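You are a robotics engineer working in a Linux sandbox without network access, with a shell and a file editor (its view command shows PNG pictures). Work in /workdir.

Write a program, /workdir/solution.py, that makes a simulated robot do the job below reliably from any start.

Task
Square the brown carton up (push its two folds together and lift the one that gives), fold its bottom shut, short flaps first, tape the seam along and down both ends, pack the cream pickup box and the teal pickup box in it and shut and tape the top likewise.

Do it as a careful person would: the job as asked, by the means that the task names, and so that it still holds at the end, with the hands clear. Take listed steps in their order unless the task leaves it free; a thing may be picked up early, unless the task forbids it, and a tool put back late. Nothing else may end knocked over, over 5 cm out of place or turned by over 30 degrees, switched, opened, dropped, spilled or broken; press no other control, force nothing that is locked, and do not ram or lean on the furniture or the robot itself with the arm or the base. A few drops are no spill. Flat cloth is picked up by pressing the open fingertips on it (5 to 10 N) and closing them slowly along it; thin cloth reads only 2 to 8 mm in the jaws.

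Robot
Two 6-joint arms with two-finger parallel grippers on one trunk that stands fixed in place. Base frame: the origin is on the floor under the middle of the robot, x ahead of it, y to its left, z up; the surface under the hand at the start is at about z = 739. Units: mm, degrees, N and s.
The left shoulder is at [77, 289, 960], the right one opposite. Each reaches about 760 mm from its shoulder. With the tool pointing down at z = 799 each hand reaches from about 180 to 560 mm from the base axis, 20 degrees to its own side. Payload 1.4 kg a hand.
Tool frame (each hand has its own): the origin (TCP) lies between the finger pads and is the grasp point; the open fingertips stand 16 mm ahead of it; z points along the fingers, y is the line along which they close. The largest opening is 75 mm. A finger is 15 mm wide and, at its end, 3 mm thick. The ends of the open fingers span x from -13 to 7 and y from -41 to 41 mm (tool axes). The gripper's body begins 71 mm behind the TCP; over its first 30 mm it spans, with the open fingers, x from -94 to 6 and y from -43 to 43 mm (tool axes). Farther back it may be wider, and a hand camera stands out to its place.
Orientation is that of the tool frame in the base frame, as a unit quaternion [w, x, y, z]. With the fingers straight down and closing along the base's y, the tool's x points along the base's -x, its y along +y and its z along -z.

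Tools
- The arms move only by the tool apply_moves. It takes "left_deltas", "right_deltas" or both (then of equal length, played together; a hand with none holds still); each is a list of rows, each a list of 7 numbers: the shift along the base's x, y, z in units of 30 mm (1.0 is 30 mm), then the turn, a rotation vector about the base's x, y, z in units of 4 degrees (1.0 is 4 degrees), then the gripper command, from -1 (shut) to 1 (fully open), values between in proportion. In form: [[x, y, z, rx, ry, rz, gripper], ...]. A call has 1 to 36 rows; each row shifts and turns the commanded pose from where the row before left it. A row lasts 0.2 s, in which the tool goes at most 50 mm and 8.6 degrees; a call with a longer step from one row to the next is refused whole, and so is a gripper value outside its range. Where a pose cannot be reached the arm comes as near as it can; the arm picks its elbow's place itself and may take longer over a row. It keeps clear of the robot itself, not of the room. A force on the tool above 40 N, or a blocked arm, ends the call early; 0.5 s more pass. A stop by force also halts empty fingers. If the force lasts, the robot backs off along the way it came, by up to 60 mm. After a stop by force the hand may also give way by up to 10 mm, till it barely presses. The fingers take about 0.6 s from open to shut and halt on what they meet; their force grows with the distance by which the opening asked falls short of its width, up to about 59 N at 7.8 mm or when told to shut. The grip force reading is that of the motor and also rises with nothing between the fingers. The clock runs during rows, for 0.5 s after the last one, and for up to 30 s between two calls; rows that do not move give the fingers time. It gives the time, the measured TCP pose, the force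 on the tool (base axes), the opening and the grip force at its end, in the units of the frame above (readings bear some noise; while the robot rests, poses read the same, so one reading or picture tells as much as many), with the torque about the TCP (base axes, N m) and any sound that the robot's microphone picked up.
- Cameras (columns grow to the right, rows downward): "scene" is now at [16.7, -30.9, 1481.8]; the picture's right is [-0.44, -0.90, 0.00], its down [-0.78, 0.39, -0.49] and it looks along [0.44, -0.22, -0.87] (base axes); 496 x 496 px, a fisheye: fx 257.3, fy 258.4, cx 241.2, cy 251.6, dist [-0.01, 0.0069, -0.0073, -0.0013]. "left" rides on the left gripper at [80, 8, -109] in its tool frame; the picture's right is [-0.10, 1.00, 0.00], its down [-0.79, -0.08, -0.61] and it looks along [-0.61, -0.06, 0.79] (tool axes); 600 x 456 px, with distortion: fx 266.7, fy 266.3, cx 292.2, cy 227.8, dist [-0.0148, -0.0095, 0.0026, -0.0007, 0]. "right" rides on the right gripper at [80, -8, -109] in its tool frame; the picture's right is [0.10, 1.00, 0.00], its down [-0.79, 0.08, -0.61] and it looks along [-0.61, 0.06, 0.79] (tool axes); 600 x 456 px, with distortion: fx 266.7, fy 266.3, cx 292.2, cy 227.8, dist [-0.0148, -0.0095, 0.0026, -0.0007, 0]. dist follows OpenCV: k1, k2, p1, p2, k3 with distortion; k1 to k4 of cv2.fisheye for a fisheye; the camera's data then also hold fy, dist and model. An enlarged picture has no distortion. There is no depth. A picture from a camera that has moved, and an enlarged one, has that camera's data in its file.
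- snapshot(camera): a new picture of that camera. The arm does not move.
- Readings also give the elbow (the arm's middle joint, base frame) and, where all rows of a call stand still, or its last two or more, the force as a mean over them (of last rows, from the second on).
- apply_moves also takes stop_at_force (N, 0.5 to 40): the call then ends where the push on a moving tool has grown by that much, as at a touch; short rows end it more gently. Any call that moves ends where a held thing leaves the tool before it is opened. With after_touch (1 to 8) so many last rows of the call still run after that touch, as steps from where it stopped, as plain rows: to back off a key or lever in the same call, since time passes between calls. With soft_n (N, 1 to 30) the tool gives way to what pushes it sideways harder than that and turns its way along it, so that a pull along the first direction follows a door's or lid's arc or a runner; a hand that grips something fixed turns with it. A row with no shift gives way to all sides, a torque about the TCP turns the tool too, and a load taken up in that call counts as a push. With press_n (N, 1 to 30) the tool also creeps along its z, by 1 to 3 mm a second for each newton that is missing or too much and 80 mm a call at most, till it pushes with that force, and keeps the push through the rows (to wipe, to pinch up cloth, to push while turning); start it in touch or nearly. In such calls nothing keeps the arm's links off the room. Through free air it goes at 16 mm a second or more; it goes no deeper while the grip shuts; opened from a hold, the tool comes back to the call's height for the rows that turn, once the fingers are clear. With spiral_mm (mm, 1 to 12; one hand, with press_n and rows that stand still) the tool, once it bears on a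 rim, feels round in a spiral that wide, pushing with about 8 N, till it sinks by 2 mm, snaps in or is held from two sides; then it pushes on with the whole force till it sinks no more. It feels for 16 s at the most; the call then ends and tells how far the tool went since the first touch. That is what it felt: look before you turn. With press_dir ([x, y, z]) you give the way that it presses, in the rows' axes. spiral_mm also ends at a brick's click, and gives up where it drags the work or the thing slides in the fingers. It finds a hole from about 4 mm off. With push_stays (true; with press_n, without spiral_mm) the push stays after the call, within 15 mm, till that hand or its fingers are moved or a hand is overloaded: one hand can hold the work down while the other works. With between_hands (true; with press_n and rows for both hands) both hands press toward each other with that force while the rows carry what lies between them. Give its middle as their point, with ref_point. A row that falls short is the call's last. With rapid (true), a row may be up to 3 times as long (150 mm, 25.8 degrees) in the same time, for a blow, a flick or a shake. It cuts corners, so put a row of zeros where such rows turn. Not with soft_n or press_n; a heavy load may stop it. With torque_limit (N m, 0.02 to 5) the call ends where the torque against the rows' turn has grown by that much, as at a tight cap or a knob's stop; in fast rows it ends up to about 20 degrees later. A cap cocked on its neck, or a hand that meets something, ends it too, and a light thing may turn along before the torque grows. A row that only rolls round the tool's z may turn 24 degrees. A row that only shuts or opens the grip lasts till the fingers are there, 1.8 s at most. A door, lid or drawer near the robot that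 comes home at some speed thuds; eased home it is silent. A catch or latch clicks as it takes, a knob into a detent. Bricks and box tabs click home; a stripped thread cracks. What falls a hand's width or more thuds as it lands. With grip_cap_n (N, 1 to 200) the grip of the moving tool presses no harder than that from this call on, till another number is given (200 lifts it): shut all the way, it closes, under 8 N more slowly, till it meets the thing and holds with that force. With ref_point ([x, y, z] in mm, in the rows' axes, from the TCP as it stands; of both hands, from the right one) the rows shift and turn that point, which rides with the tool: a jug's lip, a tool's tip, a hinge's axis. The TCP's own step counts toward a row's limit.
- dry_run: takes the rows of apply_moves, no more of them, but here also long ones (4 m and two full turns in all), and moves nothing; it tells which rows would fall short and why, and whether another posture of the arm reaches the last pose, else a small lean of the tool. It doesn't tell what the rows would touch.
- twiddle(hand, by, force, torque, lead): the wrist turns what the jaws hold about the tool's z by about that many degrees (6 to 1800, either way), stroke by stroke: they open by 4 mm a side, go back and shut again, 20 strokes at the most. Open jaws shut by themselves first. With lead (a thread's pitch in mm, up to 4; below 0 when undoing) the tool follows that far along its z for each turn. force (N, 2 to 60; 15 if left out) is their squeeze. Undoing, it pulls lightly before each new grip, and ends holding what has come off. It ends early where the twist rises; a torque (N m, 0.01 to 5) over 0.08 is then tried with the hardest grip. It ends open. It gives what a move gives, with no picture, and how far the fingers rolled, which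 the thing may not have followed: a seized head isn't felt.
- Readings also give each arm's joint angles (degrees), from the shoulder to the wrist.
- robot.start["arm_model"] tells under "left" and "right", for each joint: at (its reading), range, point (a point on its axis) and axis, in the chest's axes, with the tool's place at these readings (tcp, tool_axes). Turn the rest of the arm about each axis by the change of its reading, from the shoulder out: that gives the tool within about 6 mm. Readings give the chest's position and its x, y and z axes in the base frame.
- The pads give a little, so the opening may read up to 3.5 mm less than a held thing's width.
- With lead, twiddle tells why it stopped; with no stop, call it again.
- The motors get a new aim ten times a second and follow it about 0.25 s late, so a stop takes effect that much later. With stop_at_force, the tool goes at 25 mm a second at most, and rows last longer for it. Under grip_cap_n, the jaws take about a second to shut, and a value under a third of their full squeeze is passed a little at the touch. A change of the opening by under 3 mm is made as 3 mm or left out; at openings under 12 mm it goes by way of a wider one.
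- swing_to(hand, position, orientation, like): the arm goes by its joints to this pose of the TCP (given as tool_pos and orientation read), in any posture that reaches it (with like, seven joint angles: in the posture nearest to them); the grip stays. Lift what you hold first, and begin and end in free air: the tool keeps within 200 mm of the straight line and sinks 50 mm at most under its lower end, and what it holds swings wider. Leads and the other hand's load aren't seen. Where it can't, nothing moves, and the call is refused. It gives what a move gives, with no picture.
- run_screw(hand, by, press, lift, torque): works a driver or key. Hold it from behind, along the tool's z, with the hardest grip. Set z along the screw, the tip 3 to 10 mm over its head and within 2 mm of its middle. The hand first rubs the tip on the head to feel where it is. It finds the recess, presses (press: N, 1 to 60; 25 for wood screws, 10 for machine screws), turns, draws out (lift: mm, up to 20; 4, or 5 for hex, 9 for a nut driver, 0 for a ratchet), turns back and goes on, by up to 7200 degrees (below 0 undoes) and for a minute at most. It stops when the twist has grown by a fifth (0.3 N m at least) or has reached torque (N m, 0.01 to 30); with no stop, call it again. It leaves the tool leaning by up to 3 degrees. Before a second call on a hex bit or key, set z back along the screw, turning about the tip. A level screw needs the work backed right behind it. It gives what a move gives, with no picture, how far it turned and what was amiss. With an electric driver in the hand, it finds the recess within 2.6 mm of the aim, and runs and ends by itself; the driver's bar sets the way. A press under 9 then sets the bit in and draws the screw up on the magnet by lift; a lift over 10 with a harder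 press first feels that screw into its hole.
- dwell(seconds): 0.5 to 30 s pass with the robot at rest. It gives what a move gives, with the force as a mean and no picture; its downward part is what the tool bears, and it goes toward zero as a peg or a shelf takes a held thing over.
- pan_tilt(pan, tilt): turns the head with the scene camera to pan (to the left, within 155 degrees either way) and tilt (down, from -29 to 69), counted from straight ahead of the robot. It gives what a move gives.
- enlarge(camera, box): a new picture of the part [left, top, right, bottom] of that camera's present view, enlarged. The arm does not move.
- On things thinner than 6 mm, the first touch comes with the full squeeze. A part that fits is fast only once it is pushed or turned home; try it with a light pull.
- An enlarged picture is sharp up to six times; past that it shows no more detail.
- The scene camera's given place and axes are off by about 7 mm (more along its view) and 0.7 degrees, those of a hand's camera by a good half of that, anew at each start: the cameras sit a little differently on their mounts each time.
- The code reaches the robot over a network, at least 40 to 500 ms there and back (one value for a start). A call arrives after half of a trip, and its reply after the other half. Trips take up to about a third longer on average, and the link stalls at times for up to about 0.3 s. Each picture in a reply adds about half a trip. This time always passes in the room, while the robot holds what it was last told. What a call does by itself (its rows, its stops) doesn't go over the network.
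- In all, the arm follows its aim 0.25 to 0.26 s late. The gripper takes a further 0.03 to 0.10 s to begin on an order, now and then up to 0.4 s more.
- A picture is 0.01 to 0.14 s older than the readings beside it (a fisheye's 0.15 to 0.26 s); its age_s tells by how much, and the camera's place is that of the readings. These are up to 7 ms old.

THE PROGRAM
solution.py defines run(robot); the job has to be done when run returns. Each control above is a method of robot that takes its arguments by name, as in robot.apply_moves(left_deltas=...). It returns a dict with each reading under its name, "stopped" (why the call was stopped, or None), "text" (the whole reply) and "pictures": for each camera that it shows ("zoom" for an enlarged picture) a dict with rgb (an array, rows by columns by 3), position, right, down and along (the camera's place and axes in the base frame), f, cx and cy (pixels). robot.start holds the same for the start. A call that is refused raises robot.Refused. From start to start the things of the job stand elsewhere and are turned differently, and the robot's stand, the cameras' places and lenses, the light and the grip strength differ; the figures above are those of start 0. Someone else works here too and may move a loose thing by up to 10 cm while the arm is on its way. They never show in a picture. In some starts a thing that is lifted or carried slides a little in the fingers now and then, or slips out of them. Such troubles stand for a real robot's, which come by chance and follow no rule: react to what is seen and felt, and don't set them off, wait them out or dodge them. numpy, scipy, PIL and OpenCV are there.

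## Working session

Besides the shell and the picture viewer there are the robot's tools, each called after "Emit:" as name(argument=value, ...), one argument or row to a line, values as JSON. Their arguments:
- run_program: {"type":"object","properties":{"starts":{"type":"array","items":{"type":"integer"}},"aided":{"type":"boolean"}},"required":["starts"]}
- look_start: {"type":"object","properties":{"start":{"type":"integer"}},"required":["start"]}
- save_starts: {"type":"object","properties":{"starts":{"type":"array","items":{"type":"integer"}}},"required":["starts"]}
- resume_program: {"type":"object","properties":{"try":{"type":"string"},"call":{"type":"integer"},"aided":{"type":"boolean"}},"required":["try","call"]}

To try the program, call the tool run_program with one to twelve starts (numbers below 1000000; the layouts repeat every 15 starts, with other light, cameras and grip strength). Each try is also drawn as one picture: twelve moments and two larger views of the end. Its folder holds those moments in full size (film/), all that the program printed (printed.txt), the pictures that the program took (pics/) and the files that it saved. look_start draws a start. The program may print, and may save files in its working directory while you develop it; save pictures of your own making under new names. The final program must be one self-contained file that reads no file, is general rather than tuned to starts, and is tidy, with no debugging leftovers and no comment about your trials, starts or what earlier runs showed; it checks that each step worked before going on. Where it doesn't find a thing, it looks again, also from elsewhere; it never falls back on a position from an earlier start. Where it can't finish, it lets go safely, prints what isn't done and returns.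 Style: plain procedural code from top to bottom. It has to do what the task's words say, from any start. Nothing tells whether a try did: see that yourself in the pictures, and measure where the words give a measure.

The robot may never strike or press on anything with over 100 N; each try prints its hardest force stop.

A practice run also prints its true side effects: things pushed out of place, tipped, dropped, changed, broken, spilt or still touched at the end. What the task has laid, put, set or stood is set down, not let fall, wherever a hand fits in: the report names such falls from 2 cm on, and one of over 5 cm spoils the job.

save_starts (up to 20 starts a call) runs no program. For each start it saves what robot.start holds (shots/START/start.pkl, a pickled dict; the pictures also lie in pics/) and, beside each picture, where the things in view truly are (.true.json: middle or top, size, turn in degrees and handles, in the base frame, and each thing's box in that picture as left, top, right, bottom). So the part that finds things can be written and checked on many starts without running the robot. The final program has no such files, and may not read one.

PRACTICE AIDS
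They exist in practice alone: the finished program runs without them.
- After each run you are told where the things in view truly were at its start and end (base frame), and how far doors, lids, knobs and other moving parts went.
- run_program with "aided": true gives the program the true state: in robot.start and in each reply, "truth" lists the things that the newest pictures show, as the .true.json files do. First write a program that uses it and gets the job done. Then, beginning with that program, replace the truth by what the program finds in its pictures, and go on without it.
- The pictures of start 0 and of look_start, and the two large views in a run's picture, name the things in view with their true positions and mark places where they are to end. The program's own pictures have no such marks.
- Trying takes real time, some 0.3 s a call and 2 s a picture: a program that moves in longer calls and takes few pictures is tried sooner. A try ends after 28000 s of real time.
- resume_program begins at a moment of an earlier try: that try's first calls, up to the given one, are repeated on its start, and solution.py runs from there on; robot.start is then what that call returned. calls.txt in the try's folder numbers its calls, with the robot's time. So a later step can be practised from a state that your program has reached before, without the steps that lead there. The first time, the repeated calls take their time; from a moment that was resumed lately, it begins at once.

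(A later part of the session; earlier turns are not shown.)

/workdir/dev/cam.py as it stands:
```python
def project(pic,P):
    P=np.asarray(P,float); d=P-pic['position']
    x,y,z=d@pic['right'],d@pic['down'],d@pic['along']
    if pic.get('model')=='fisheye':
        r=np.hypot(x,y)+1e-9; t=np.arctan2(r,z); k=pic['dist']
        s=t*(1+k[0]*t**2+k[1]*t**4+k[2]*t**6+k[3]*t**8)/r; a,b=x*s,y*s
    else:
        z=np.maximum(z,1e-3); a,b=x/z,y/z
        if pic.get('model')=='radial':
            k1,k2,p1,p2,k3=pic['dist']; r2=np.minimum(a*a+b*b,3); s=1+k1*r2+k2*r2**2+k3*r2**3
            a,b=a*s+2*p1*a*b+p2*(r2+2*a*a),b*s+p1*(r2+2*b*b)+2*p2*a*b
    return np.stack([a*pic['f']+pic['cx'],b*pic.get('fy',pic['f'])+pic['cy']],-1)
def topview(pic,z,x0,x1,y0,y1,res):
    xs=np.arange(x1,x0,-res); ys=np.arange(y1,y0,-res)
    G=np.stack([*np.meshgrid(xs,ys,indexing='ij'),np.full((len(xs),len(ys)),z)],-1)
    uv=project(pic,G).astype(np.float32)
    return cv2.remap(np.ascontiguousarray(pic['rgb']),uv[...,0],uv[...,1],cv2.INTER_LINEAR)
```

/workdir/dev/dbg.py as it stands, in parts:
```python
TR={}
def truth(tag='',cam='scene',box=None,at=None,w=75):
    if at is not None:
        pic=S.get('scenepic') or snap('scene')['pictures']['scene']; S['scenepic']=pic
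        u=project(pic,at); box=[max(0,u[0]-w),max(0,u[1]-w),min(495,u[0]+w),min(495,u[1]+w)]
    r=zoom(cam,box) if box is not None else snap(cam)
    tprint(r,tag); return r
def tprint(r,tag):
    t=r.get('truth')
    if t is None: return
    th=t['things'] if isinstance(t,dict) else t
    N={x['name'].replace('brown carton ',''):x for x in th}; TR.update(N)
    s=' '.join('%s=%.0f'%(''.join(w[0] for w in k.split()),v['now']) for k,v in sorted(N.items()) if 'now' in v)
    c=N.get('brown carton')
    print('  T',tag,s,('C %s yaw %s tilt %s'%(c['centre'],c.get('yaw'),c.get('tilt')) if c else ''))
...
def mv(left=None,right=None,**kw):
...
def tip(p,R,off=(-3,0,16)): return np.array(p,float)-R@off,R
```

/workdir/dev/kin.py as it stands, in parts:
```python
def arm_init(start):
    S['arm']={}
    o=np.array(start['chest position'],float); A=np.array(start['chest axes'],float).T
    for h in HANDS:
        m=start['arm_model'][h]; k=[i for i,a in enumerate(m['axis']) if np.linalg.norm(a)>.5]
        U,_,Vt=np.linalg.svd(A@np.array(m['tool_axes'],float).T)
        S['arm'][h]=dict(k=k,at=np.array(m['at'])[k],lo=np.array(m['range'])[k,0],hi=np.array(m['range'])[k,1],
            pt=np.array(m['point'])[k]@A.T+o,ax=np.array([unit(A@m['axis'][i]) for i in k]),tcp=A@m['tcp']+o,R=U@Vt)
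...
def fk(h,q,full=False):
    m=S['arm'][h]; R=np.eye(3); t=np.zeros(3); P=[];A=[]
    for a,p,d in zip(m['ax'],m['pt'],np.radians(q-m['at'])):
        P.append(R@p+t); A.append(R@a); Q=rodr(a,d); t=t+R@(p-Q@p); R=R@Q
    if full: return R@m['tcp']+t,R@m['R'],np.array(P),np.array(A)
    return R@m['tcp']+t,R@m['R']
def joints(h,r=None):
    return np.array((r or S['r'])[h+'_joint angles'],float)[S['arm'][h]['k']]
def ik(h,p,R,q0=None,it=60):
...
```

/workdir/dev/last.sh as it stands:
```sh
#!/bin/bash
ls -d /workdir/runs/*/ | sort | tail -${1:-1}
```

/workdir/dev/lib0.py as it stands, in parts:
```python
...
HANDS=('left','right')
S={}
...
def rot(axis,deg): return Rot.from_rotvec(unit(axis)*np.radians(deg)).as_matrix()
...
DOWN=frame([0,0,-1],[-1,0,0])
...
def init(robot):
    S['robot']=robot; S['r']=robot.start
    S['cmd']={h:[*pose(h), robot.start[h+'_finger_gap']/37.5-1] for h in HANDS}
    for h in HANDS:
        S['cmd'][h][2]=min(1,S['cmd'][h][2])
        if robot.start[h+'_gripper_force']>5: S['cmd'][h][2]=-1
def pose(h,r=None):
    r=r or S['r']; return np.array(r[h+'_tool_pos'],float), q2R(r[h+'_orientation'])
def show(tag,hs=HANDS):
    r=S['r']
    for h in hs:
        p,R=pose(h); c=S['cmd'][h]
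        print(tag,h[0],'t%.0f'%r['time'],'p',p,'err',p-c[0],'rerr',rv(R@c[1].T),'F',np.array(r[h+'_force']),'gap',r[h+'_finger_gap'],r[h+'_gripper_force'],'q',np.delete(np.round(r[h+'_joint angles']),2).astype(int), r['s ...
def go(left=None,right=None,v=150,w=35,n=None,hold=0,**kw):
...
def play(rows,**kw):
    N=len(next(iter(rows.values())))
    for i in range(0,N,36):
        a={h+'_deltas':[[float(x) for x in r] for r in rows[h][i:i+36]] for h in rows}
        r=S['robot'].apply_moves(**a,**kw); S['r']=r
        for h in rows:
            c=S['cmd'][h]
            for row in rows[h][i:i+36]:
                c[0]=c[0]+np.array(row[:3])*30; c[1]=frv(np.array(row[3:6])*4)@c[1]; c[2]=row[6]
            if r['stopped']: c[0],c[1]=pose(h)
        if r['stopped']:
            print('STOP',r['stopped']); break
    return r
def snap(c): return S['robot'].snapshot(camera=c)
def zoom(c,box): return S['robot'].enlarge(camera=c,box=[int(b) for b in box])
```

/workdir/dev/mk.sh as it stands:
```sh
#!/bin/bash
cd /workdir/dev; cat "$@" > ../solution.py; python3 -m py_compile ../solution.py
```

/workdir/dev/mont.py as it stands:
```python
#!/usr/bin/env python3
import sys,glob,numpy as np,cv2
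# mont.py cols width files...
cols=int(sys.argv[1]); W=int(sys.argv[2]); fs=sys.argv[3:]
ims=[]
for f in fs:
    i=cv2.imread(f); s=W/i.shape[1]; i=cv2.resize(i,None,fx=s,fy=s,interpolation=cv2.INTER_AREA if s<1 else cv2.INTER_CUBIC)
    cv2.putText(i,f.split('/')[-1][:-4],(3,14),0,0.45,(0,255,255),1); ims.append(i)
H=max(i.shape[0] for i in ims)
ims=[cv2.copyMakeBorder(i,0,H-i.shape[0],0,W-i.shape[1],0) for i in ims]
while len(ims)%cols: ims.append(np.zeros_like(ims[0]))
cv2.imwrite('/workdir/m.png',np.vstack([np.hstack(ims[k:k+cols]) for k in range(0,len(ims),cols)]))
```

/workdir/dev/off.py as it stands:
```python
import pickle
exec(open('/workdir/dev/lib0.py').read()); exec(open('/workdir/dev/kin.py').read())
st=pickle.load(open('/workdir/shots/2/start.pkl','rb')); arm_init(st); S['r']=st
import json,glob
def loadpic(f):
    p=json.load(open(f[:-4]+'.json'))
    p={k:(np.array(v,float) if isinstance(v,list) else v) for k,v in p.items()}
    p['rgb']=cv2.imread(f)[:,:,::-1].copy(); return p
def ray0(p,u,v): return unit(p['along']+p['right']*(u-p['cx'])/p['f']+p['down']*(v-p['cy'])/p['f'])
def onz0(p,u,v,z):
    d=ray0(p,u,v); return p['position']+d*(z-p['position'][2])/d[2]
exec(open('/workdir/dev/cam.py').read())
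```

View /workdir/m.png

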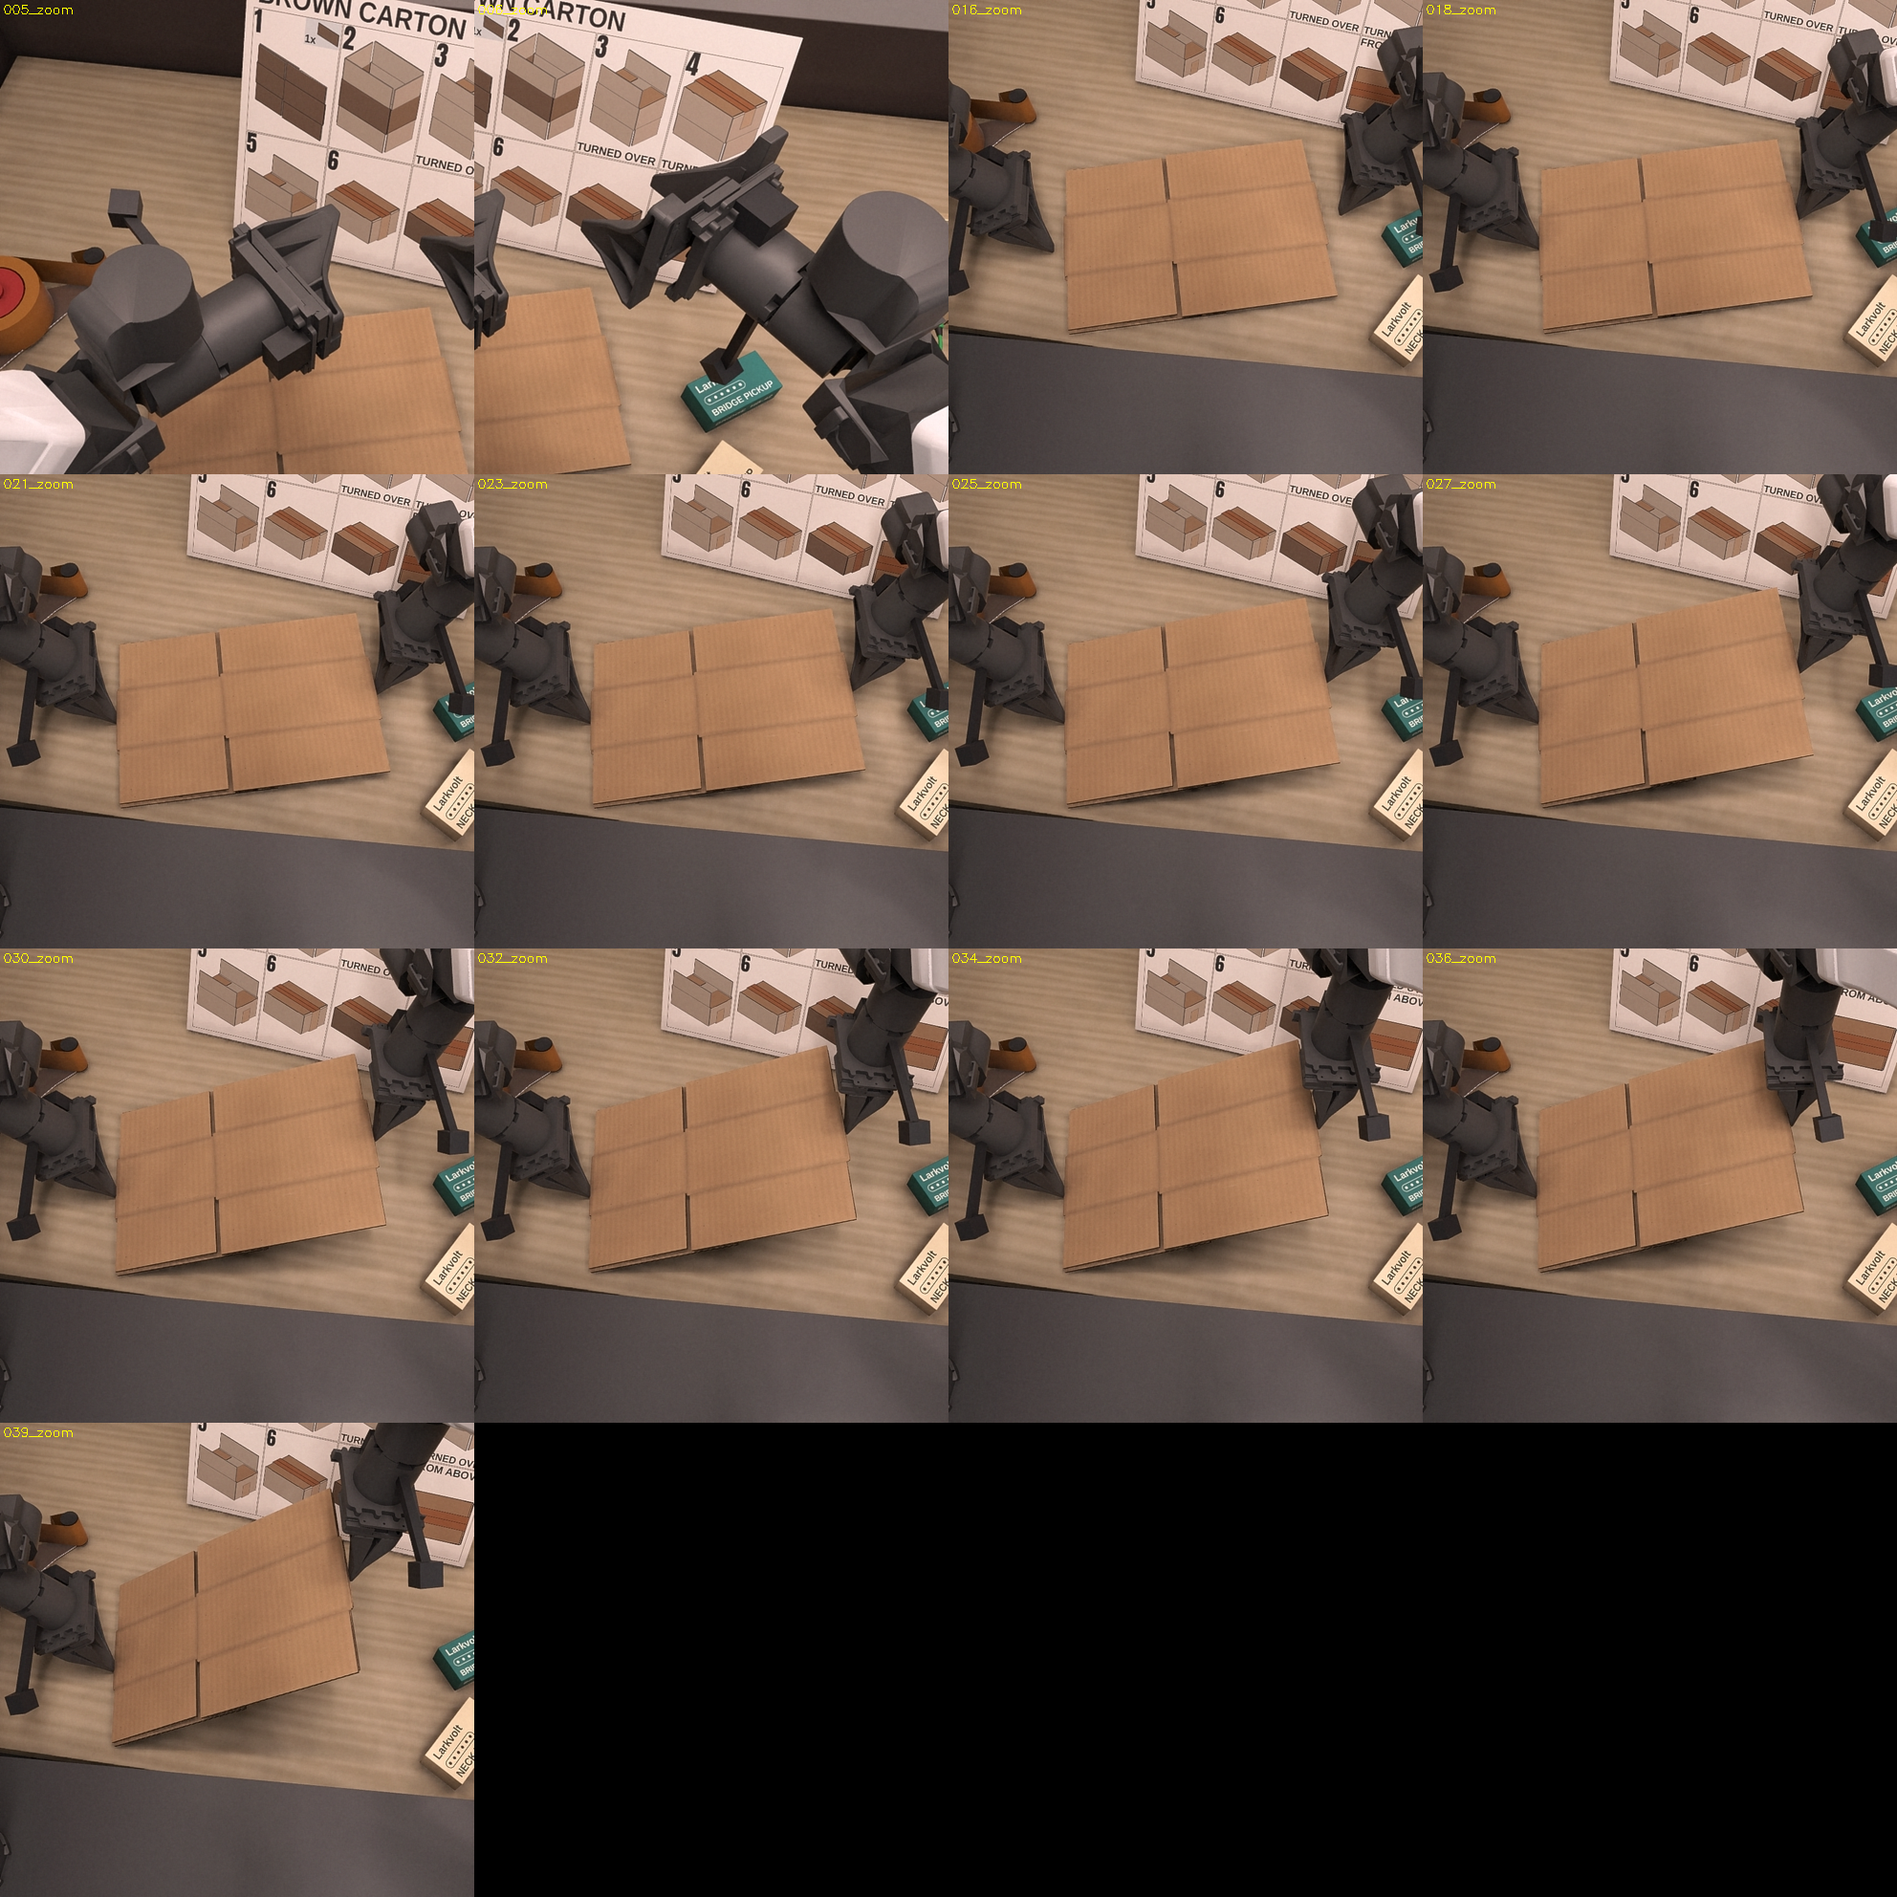

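```bash
cd /workdir
cd dev; python3 - <<'E'
s=open('lib0.py').read()
s=s.replace("""        if r['stopped']:
            print('STOP',r['stopped']); break""","""        LOG.append(({h:[np.array(x) for x in S['cmd'][h]] for h in HANDS},{k:v for k,v in r.items() if k not in('pictures','truth')}))
        pickle.dump(LOG,open('log.pkl','wb'))
        if r['stopped']:
            if 'as much as was asked' not in r['stopped']: print('STOP',r['stopped'][:200])
            break""").replace("S={}","S={}; LOG=[]; import pickle").replace(", r['stopped'] or '')",")")
open('lib0.py','w').write(s)
s=open('dbg.py').read()
s=s.replace("'%s=%.0f'","'%s=%.1f'").replace("if 'now' in v)","if 'now' in v and abs(v['now'])>.25)")
open('dbg.py','w').write(s)
E
cat > e1.py <<'E'
def run(robot):
    init(robot); arm_init(robot.start); tprint(robot.start,'s')
    robot.pan_tilt(pan=5,tilt=62)
    mv(left=([300,330,950],DOWN,-1),right=([300,-330,950],DOWN,-1))
    truth('0')
    zt=TR['cream pickup box']['foot_top_z'][0]
    yaw=TR['inside']['yaw']; e=rot(Z,yaw)@X; a=np.cross(Z,e)
    c=(np.array(TR['back wall']['pivot'])-e*170); c[2]=zt
    Rl=rot(a,-42)@rot(Z,yaw+90)@DOWN; Rr=rot(a,42)@rot(Z,yaw+90)@DOWN
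    L=c-e*170; Rp=c+e*170
    mv(left=tip(L-e*15+Z*30,Rl),right=tip(Rp+e*15+Z*30,Rr))
    mv(left=tip(L-e*15-Z*3,Rl),right=tip(Rp+e*15-Z*2,Rr),v=40)
    for d in (10,25,40,55,70,85):
        mv(left=tip(L+e*d+Z*(d*.3-3),rot(a,-d*.2)@Rl),right=tip(Rp-e*d+Z*(d*.3-3),rot(a,d*.2)@Rr),v=30); show('push%d'%d)
        truth('push',at=c,w=90)
        if S['r']['stopped']: break
    zoom('left',[240,160,360,250]); zoom('right',[230,160,350,250])
E
./mk.sh lib0.py kin.py cam.py dbg.py e1.py
```

```text
(no output)
```

Emit:
run_program(
  starts=[7],
  aided=true,
)

```text
start 7: the program ran to its end; ended at 15 s after 18 calls; force stops 1, the hardest at 47 N; side effects: carton left is still touched; carton right is still touched; picture: runs/006_start7/film.png
truly, at the start (base frame, mm): cream pickup box middle [253.0, -195.0, 755.0], turned -36.0 degrees; brown carton inside top [299.0, 141.0, 811.0], turned -77.0 degrees; teal pickup box middle [374.0, -220.0, 755.0], turned -57.0 degrees; brown carton left wall middle [331.0, 179.0, 746.0], turned to 2.0 degrees (shut 90.0, open 0.0); brown carton left bottom flap middle [255.0, 162.0, 746.0], turned to 0.0 degrees (shut 90.0, open 0.0); brown carton front bottom flap middle [258.0, 132.0, 740.0], turned to 0.0 degrees (shut 90.0, open 0.0); brown carton left top flap middle [406.0, 197.0, 746.0], turned to 0.0 degrees (shut 90.0, open 0.0); brown carton front top flap middle [417.0, 168.0, 740.0], turned to 0.0 degrees (shut 90.0, open 0.0); brown carton back wall middle [369.0, 14.0, 748.0], turned to 178.0 degrees (shut 90.0, open 0.0); brown carton back bottom flap middle [290.0, -5.0, 748.0], turned to 0.0 degrees (shut 90.0, open 0.0); brown carton back top flap middle [449.0, 32.0, 748.0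], turned to 0.0 degrees (shut 90.0, open 0.0); carton leaflet middle [648.0, -24.0, 871.0], turned -101.0 degrees; red tape gun middle [413.0, 458.0, 767.0], turned -29.0 degrees; green jack plug middle [481.0, -459.0, 780.0], turned -93.0 degrees
truly, at the end (base frame, mm): cream pickup box middle [253.0, -195.0, 755.0], turned -36.0 degrees; brown carton inside top [303.0, 133.0, 811.0], turned -78.0 degrees; teal pickup box middle [374.0, -220.0, 755.0], turned -57.0 degrees; brown carton right wall middle [377.0, -25.0, 742.0], turned to 2.0 degrees (shut 90.0, open 0.0); brown carton left wall middle [335.0, 171.0, 746.0], turned to 2.0 degrees (shut 90.0, open 0.0); brown carton left top flap middle [411.0, 187.0, 746.0], turned to 0.0 degrees (shut 90.0, open 0.0); brown carton back wall middle [371.0, 5.0, 748.0], turned to 178.0 degrees (shut 90.0, open 0.0); brown carton right bottom flap middle [302.0, -41.0, 742.0], turned to -0.0 degrees (shut 90.0, open 0.0); brown carton left bottom flap middle [259.0, 154.0, 746.0], turned to 0.0 degrees (shut 90.0, open 0.0); brown carton back top flap middle [451.0, 22.0, 748.0], turned to 0.0 degrees (shut 90.0, open 0.0); brown carton front top flap middle [421.0, 159.0, 740.0], turned to 0.0 degrees (shut 90.0, open 0.0); brown carton back bottom flap middle [292.0, -13.0, 748.0], turned to 0.0 degrees (shut 90.0, open 0.0); brown carton front bottom flap middle [262.0, 124.0, 740.0], turned to -0.0 degrees (shut 90.0, open 0.0); red tape gun middle [413.0, 458.0, 767.0], turned -29.0 degrees; carton leaflet middle [648.0, -24.0, 871.0], turned -101.0 degrees; green jack plug middle [481.0, -459.0, 780.0], turned -93.0 degrees
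truly, parts that move: brown carton left wall turns from 90 (shut) to 0 (open) degrees: 2 at the start, 2 to 2.1 on the way, 2 at the end; brown carton left bottom flap turns from 90 (shut) to 0 (open) degrees: 0 at the start, 0 to 0 on the way, 0 at the end; brown carton front bottom flap turns from 90 (shut) to 0 (open) degrees: 0 at the start, 0 to 0 on the way, -0 at the end; brown carton left top flap turns from 90 (shut) to 0 (open) degrees: 0 at the start, 0 to 0 on the way, 0 at the end; brown carton front top flap turns from 90 (shut) to 0 (open) degrees: 0 at the start, 0 to 0 on the way, 0 at the end; brown carton back wall turns from 90 (shut) to 0 (open) degrees: 178 at the start, 177.9 to 178 on the way, 178 at the end; brown carton back bottom flap turns from 90 (shut) to 0 (open) degrees: 0 at the start, 0 to 0 on the way, 0 at the end; brown carton back top flap turns from 90 (shut) to 0 (open) degrees: 0 at the start, 0 to 0 on the way, 0 at the end
  T s bw=178.0 lw=2.0 
  T 0 bw=178.0 lw=2.0 
push10 l t9 p [315.2 258.3 746.7] err [ 2.9 10.6 -2.8] rerr [ 1.9 -0.5  0.5] F [-0.8  7.2  3.3] gap 0.0 41.5 q [-16  36 132  12  48  -3]
push10 r t9 p [396.7 -94.8 749.8] err [ 7.4 -9.   0.3] rerr [-1.4 -1.3 -0.2] F [ 1.7 -5.2  2.1] gap 0.0 39.3 q [15 52 95 30 48  2]
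  T push bw=178.0 lw=2.0 C [340.0, 145.0, 740.0] yaw -78.0 tilt 0
push25 l t11 p [315.3 256.7 746.9] err [-0.3 23.  -6.5] rerr [4.7 0.5 0.9] F [-3.3 17.3  9. ] gap 0.0 41.7 q [-16  36 133  12  48  -2]
push25 r t11 p [396.6 -93.9 749.9] err [ 10.5 -22.2  -3.5] rerr [-4.1 -1.6 -0.9] F [ 0.3 -9.5  5.2] gap 0.0 38.9 q [15 52 95 29 48  4]
  T push bw=178.0 lw=2.0 C [340.0, 145.0, 740.0] yaw -78.0 tilt 0
push40 l t12 p [315.5 254.7 747.4] err [-3.3 35.1 -9.9] rerr [7.8 1.4 1.6] F [-6.4 22.9 11.1] gap 0.0 41.4 q [-15  36 134  11  48  -1]
push40 r t12 p [396.3 -92.6 749.8] err [ 13.5 -35.   -7.5] rerr [-6.9 -1.7 -1.8] F [  2.  -15.9   5.5] gap 0.0 38.9 q [15 52 96 29 47  5]
  T push bw=178.0 lw=2.0 C [340.0, 145.0, 740.0] yaw -78.0 tilt 0
push55 l t13 p [315.7 252.7 747.7] err [ -6.4  47.2 -13.4] rerr [10.6  2.4  2.6] F [-8.6 31.2 15.2] gap 0.0 41.2 q [-15  35 134  10  48   1]
push55 r t13 p [396.6 -91.7 750.4] err [ 17.  -48.2 -10.7] rerr [-9.9 -1.9 -2.7] F [  3.9 -22.9   8.8] gap 0.0 38.6 q [15 52 96 28 47  6]
  T push bw=177.9 lw=2.1 C [341.0, 145.0, 740.0] yaw -78.0 tilt 0
STOP stopped in row 3 (left hand): the force on the tool passed its limit at 47 N (the readings are from after the stop); the commanded pose is now the measured one
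push70 l t14 p [317.5 256.6 748.9] err [0. 0. 0.] rerr [0. 0. 0.] F [-0.5  1.6  1.2] gap 0.0 0.0 q [-15  35 134  11  49   0]
push70 r t14 p [398.2 -99.2 750.3] err [0. 0. 0.] rerr [0. 0. 0.] F [ 0.2 -1.7  0.9] gap 0.0 39.4 q [14 52 96 28 49  6]
  T push bw=178.0 lw=2.0 C [341.0, 141.0, 740.0] yaw -78.0 tilt 0
```

```bash
cd /workdir; ls $(dev/last.sh); dev/mont.py 3 500 $(ls $(dev/last.sh)pics/*zoom.png | tail -3)
```

```text
calls.txt
film
film.png
log.pkl
pics
printed.txt
solution.py
```

View /workdir/m.png

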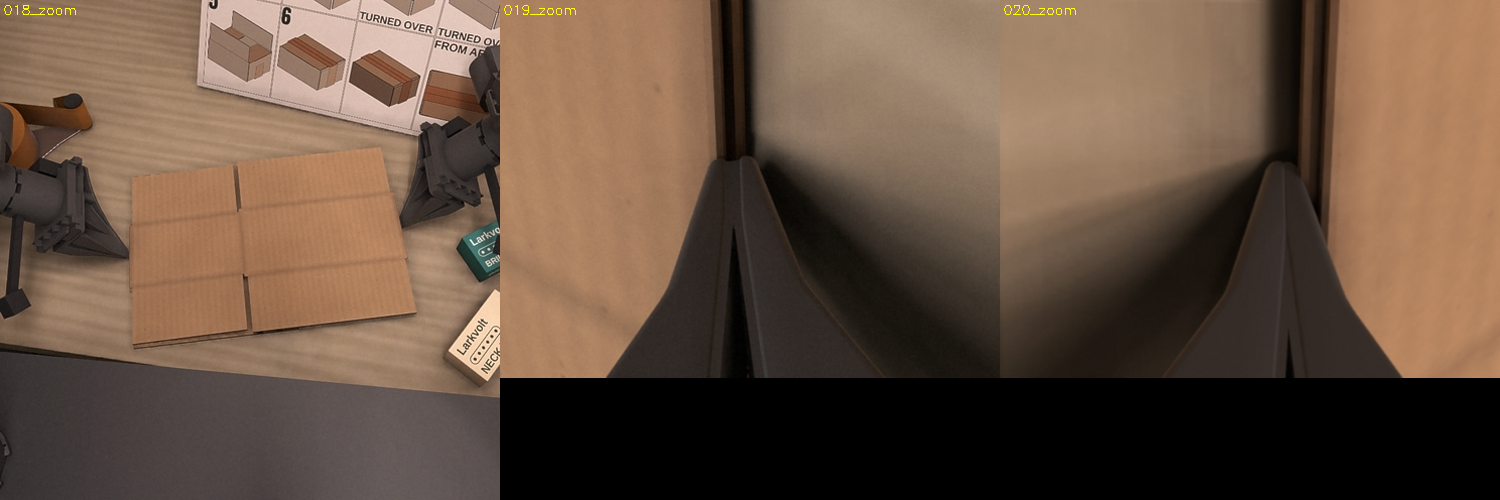

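```bash
cd /workdir/dev; cat > e1.py <<'E'
def zat(h,P,w=50):
    pic=snap(h)['pictures'][h]; u=project(pic,P); print(u)
    u=np.clip(u,[w,w*.76],[599-w,455-w*.76]); return zoom(h,[u[0]-w,u[1]-w*.76,u[0]+w,u[1]+w*.76])
def run(robot):
    init(robot); arm_init(robot.start)
    zt=741; yaw=-86; e=rot(Z,yaw)@X; a=np.cross(Z,e)
    c=np.array([432,168,zt])+a*40+e*70
    L=c-e*170; Rp=c+e*170
    R=rot(Z,yaw+90)@rot(Y,-38)@DOWN
    mv(left=([400,330,900],DOWN,1),right=([400,-200,900],DOWN,1))
    mv(left=(L-a*90+Z*45,R),right=(Rp-a*90+Z*45,R)); show('a')
    zat('left',L-a*110+Z*5,70); zat('right',Rp-a*110+Z*5,70)
    mv(left=(L-a*90+Z*145,R),right=([300,-300,950],DOWN))
    R=rot(Z,yaw+90-60)@rot(Y,-35)@DOWN
    mv(left=(L+e*60-a*10+Z*60,R)); mv(left=(L+e*60-a*10+Z*40,R)); show('b',['left'])
    zat('left',L-a*45+Z*5,70)
    R=rot(Z,yaw+90)@rot(Y,-38)@DOWN
    mv(left=(c-a*90+Z*45,R))
    zat('left',c-a*118+Z*5,140)
E
./mk.sh lib0.py kin.py cam.py dbg.py e1.py
```

```text
(no output)
```

Emit:
run_program(
  starts=[5],
)

```text
start 5: the program ran to its end; ended at 14 s after 14 calls; force stops 0; side effects: none; picture: runs/007_start5/film.png
truly, at the start (base frame, mm): brown carton middle [472.0, 170.0, 743.0], turned -86.0 degrees; cream pickup box middle [444.0, -193.0, 758.0], turned -173.0 degrees; brown carton inside top [432.0, 168.0, 815.0], turned -86.0 degrees; teal pickup box middle [463.0, -338.0, 758.0], turned 180.0 degrees; yellow jack plug middle [562.0, -535.0, 783.0], turned -95.0 degrees; red jack plug middle [557.0, -595.0, 783.0], turned -95.0 degrees; green jack plug middle [567.0, -476.0, 783.0], turned -95.0 degrees; red tape gun middle [544.0, 435.0, 770.0], turned -6.0 degrees; brown carton left bottom flap middle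 [393.0, 195.0, 749.0], turned to 0.0 degrees (shut 90.0, open 0.0); brown carton front bottom flap middle [391.0, 165.0, 743.0], turned to 0.0 degrees (shut 90.0, open 0.0); brown carton left wall middle [470.0, 200.0, 749.0], turned to 2.0 degrees (shut 90.0, open 0.0); brown carton left top flap middle [547.0, 205.0, 749.0], turned to 0.0 degrees (shut 90.0, open 0.0)
truly, at the end (base frame, mm): brown carton middle [471.0, 170.0, 743.0], turned -86.0 degrees; cream pickup box middle [444.0, -193.0, 758.0], turned -173.0 degrees; teal pickup box middle [463.0, -338.0, 758.0], turned 180.0 degrees; brown carton front bottom flap middle [390.0, 164.0, 743.0], turned to 0.0 degrees (shut 90.0, open 0.0); brown carton back bottom flap middle [400.0, 25.0, 752.0], turned to 0.0 degrees (shut 90.0, open 0.0); brown carton left bottom flap middle [392.0, 195.0, 749.0], turned to 0.0 degrees (shut 90.0, open 0.0); brown carton right bottom flap middle [405.0, -5.0, 745.0], turned to -0.0 degrees (shut 90.0, open 0.0); brown carton back wall middle [481.0, 30.0, 752.0], turned to 178.0 degrees (shut 90.0, open 0.0); brown carton left wall middle [469.0, 200.0, 749.0], turned to 2.0 degrees (shut 90.0, open 0.0); brown carton right wall middle [483.0, 0.0, 745.0], turned to 2.0 degrees (shut 90.0, open 0.0); brown carton front top flap middle [552.0, 175.0, 743.0], turned to 0.0 degrees (shut 90.0, open 0.0); brown carton left top flap middle [547.0, 205.0, 749.0], turned to 0.0 degrees (shut 90.0, open 0.0); brown carton back top flap middle [562.0, 36.0, 752.0], turned to 0.0 degrees (shut 90.0, open 0.0); red tape gun middle [544.0, 435.0, 770.0], turned -6.0 degrees; carton leaflet middle [761.0, -11.0, 874.0], turned -106.0 degrees; yellow jack plug middle [562.0, -535.0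, 783.0], turned -95.0 degrees
truly, parts that move: brown carton left bottom flap turns from 90 (shut) to 0 (open) degrees: 0 at the start, 0 to 0 on the way, 0 at the end; brown carton front bottom flap turns from 90 (shut) to 0 (open) degrees: 0 at the start, 0 to 0 on the way, 0 at the end; brown carton left wall turns from 90 (shut) to 0 (open) degrees: 2 at the start, 2 to 2 on the way, 2 at the end; brown carton left top flap turns from 90 (shut) to 0 (open) degrees: 0 at the start, 0 to 0 on the way, 0 at the end; brown carton right bottom flap turns from 90 (shut) to 0 (open) degrees: -0 at the start, -0 to -0 on the way, -0 at the end; brown carton right wall turns from 90 (shut) to 0 (open) degrees: 2 at the start, 2 to 2 on the way, 2 at the end; brown carton back bottom flap turns from 90 (shut) to 0 (open) degrees: 0 at the start, 0 to 0 on the way, 0 at the end; brown carton front top flap turns from 90 (shut) to 0 (open) degrees: 0 at the start, 0 to 0 on the way, 0 at the end
a l t5 p [379.5 265.2 787.1] err [4.4 0.9 1.1] rerr [-0.3 -0.6 -0.2] F [ 0.  -0.5  1.6] gap 75.1 0.0 q [  9  12 150 -20  98  10]
a r t5 p [400.3 -73.5 790.3] err [1.4 1.4 4.3] rerr [ 0.7 -0.   0.6] F [-0.7 -0.6  1. ] gap 75.1 0.0 q [ 39  27 124  -4 110  28]
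[284.5 122. ]
[301.9 120.4]
b l t11 p [462.2 209.8 786.6] err [ 3.1 -0.2  5.6] rerr [ 0.3 -0.5  0.4] F [-1.  -0.3  0.8] gap 75.1 0.0 q [  6  31 116   8  65 -44]
[261.9  24.3]
[278.8 125.5]
```

```bash
cd /workdir; dev/mont.py 2 700 $(ls $(dev/last.sh)pics/*zoom.png | tail -4)
```

```text
(no output)
```

View /workdir/m.png

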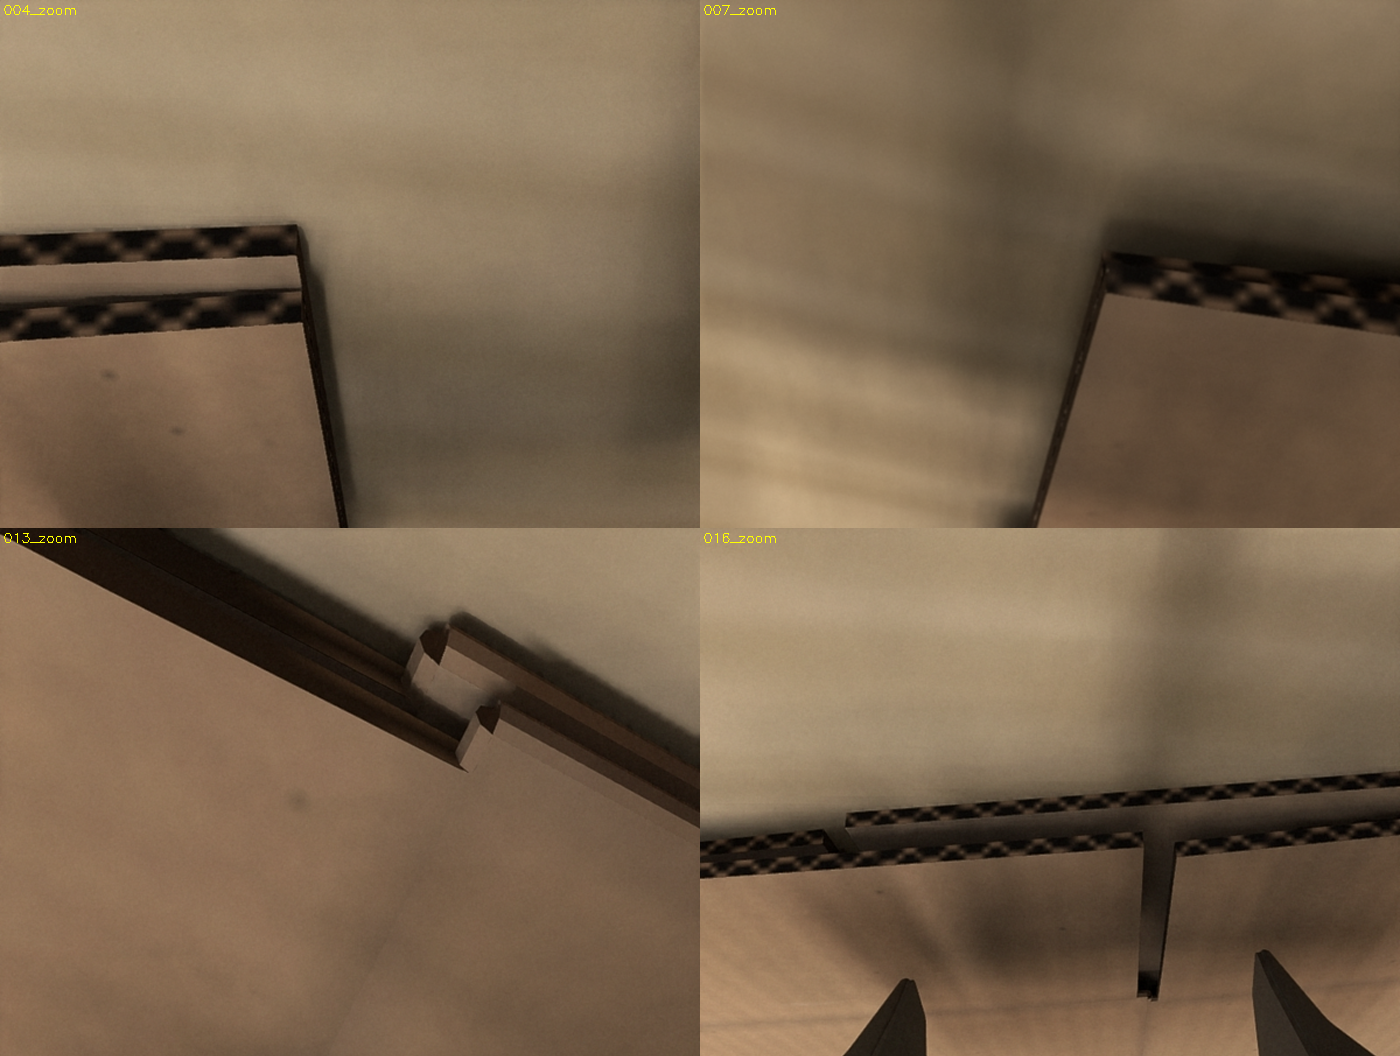

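```bash
cd /workdir; python3 - <<'E'
exec(open('/workdir/dev/off.py').read())
arm_init(pickle.load(open('shots/7/start.pkl','rb')))
np.set_printoptions(precision=2)
D=[];T=[]
for f in ['runs/005_start7/log.pkl','runs/006_start7/log.pkl']:
  try: L=pickle.load(open(f,'rb'))
  except: continue
  for c,r in L:
    if r['stopped']: continue
    for h in HANDS:
        q=joints(h,r); p,R=pose(h,r); q1,_=ik(h,p,R,q); qc,_=ik(h,c[h][0],c[h][1],q)
        t,Rt,P,A=fk(h,q,True); J=np.vstack([np.cross(A,t-P).T/1000,A.T])
        tau=J.T@np.r_[r[h+'_force'],r[h+'_moment']]
        print(h[0],'dq',q1-qc,'tau',tau,'q-q1',q-q1); D.append(np.radians(q1-qc)); T.append(tau)
D=np.array(D);T=np.array(T); print((D*T).sum(0)/(D*D).sum(0))
E
```

```text
l dq [ 0.21  0.88 -0.68  0.12  0.26  0.44] tau [-0.06 -0.13 -0.33 -0.13  0.05  0.03] q-q1 [ 0.01  0.04 -0.09  0.03  0.04 -0.01]
r dq [ 0.73  1.   -1.34  0.85  0.73  0.85] tau [ 0.2  -0.05 -0.37 -0.28 -0.09  0.01] q-q1 [-0.01 -0.07  0.06 -0.   -0.04 -0.02]
l dq [ 0.15 -0.36 -0.58  0.21  0.62 -0.41] tau [ 0.19  0.1   0.05 -0.01 -0.01 -0.02] q-q1 [ 0.01 -0.11  0.11 -0.04  0.02 -0.06]
r dq [-0.53  0.09 -0.58  0.96  0.84 -0.34] tau [ 0.55 -0.05  0.67  0.55 -0.19  0.06] q-q1 [-0.01  0.07 -0.03 -0.06 -0.04  0.07]
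l dq [ 0.13 -0.69  0.09  0.06  0.63 -0.24] tau [ 0.27  0.05  0.37  0.25 -0.09  0.02] q-q1 [ 0.03  0.04 -0.09  0.13  0.01 -0.03]
r dq [-0.29 -0.34 -0.54  0.96  0.87 -0.2 ] tau [ 0.1  -0.23  0.03  0.13 -0.08  0.01] q-q1 [-0.04  0.06 -0.01  0.11  0.03 -0.07]
l dq [-1.28 -0.12 -0.47  0.25  1.75 -0.95] tau [-1.74 -1.01 -0.76 -0.13  0.48 -0.22] q-q1 [-0.03  0.04 -0.15  0.11 -0.07 -0.13]
r dq [-1.01 -0.23 -0.82  1.04  1.61 -1.23] tau [-2.02 -0.85 -0.46 -0.02  0.41 -0.19] q-q1 [-0.05 -0.04  0.06 -0.04 -0.07  0.04]
l dq [-2.78 -0.44 -0.81  2.32  4.65 -2.53] tau [-4.15 -2.24 -1.15  0.14  1.17 -0.39] q-q1 [-0.04  0.07 -0.05  0.03 -0.05 -0.04]
r dq [-2.18 -0.5  -0.82  2.4   4.31 -2.1 ] tau [-3.18 -1.46 -0.04  0.54  0.55 -0.24] q-q1 [ 0.07 -0.12  0.2  -0.19  0.05  0.03]
l dq [-4.17 -1.26 -0.75  4.35  7.84 -3.85] tau [-5.39 -2.3  -0.57  0.56  1.72 -0.54] q-q1 [-0.03 -0.07  0.07 -0.08  0.03 -0.01]
r dq [-3.35 -0.73 -0.95  4.22  6.95 -3.12] tau [-5.62 -1.52 -0.04  0.59  1.32 -0.46] q-q1 [-0.06 -0.07 -0.    0.05 -0.01 -0.03]
l dq [-5.79 -2.02 -0.72  6.92 10.73 -5.44] tau [-7.35 -3.2  -0.82  0.69  2.35 -0.75] q-q1 [ 0.02  0.05  0.05  0.01  0.03 -0.  ]
r dq [-4.57 -1.19 -1.11  6.6   9.82 -4.33] tau [-8.24 -2.75 -0.58  0.64  1.75 -0.7 ] q-q1 [ 0.02  0.08  0.05 -0.01 -0.06  0.03]
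[83.28 84.02 24.6   6.39 11.47  8.24]
```

```bash
cd /workdir/dev; cat >> kin.py <<'E'
STIFF=np.array([80,80,80,10,10,10.])
def loaded(h,pR,F,at=(-3,0,14)):
    p,R=pR[:2]; q,m=ik(h,p,R,joints(h)); t,_,P,A=fk(h,q,True)
    tau=np.cross(A,p+R@at-P)@F/1000
    return fk(h,q+np.degrees(tau/STIFF))
E
cat > e1.py <<'E'
def run(robot):
    init(robot); arm_init(robot.start); tprint(robot.start,'s')
    robot.pan_tilt(pan=5,tilt=62)
    mv(left=([300,330,950],DOWN,-1),right=([300,-330,950],DOWN,-1))
    truth('0')
    zt=TR['cream pickup box']['foot_top_z'][0]
    for tl,tr,zl,zr in [(42,0,-3,1),(42,55,-3,7),(25,12,-2,0)]:
        yaw=TR['inside']['yaw']; e=rot(Z,yaw)@X; a=np.cross(Z,e)
        c=(np.array(TR['back wall']['pivot'])-e*170); c[2]=zt
        Rl=rot(a,-tl)@rot(Z,yaw+90)@DOWN; Rr=rot(a,tr)@rot(Z,yaw+90)@DOWN
        L=c-e*170+Z*zl; Rp=c+e*170+Z*zr
        mv(left=tip(L-e*15+Z*30,Rl),right=tip(Rp+e*15+Z*30,Rr))
        mv(left=tip(L-e*15-Z,Rl),right=tip(Rp+e*15-Z*3,Rr),v=40)
        mv(left=loaded('left',tip(L-e*3,Rl),e*4),right=loaded('right',tip(Rp+e*3,Rr),-e*4),v=30)
        for F,ul,ur in [(15,0,0),(15,0,25),(30,0,25),(30,25,25),(30,25,0)]:
            mv(left=loaded('left',tip(L-e*3+Z*ul,Rl),e*F),right=loaded('right',tip(Rp+e*3+Z*ur,Rr),-e*F),v=40)
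            r=S['r']; print(tl,tr,F,ul,ur,[(round((pose(h)[0]+pose(h)[1]@[-3,0,16])[2]-zt),round(r[h+'_force']@e)) for h in HANDS],end='')
            truth('',at=c,w=90)
            if S['r']['stopped']: break
        mv(left=loaded('left',tip(L-e*3,Rl),e*4),right=loaded('right',tip(Rp+e*3,Rr),-e*4),v=40)
        mv(left=tip(L-e*25+Z*5,Rl),right=tip(Rp+e*25+Z*5,Rr),v=40)
        truth('rel',at=c,w=90)
        if TR['left wall']['now']>4: break
E
./mk.sh lib0.py kin.py cam.py dbg.py e1.py
```

```text
(no output)
```

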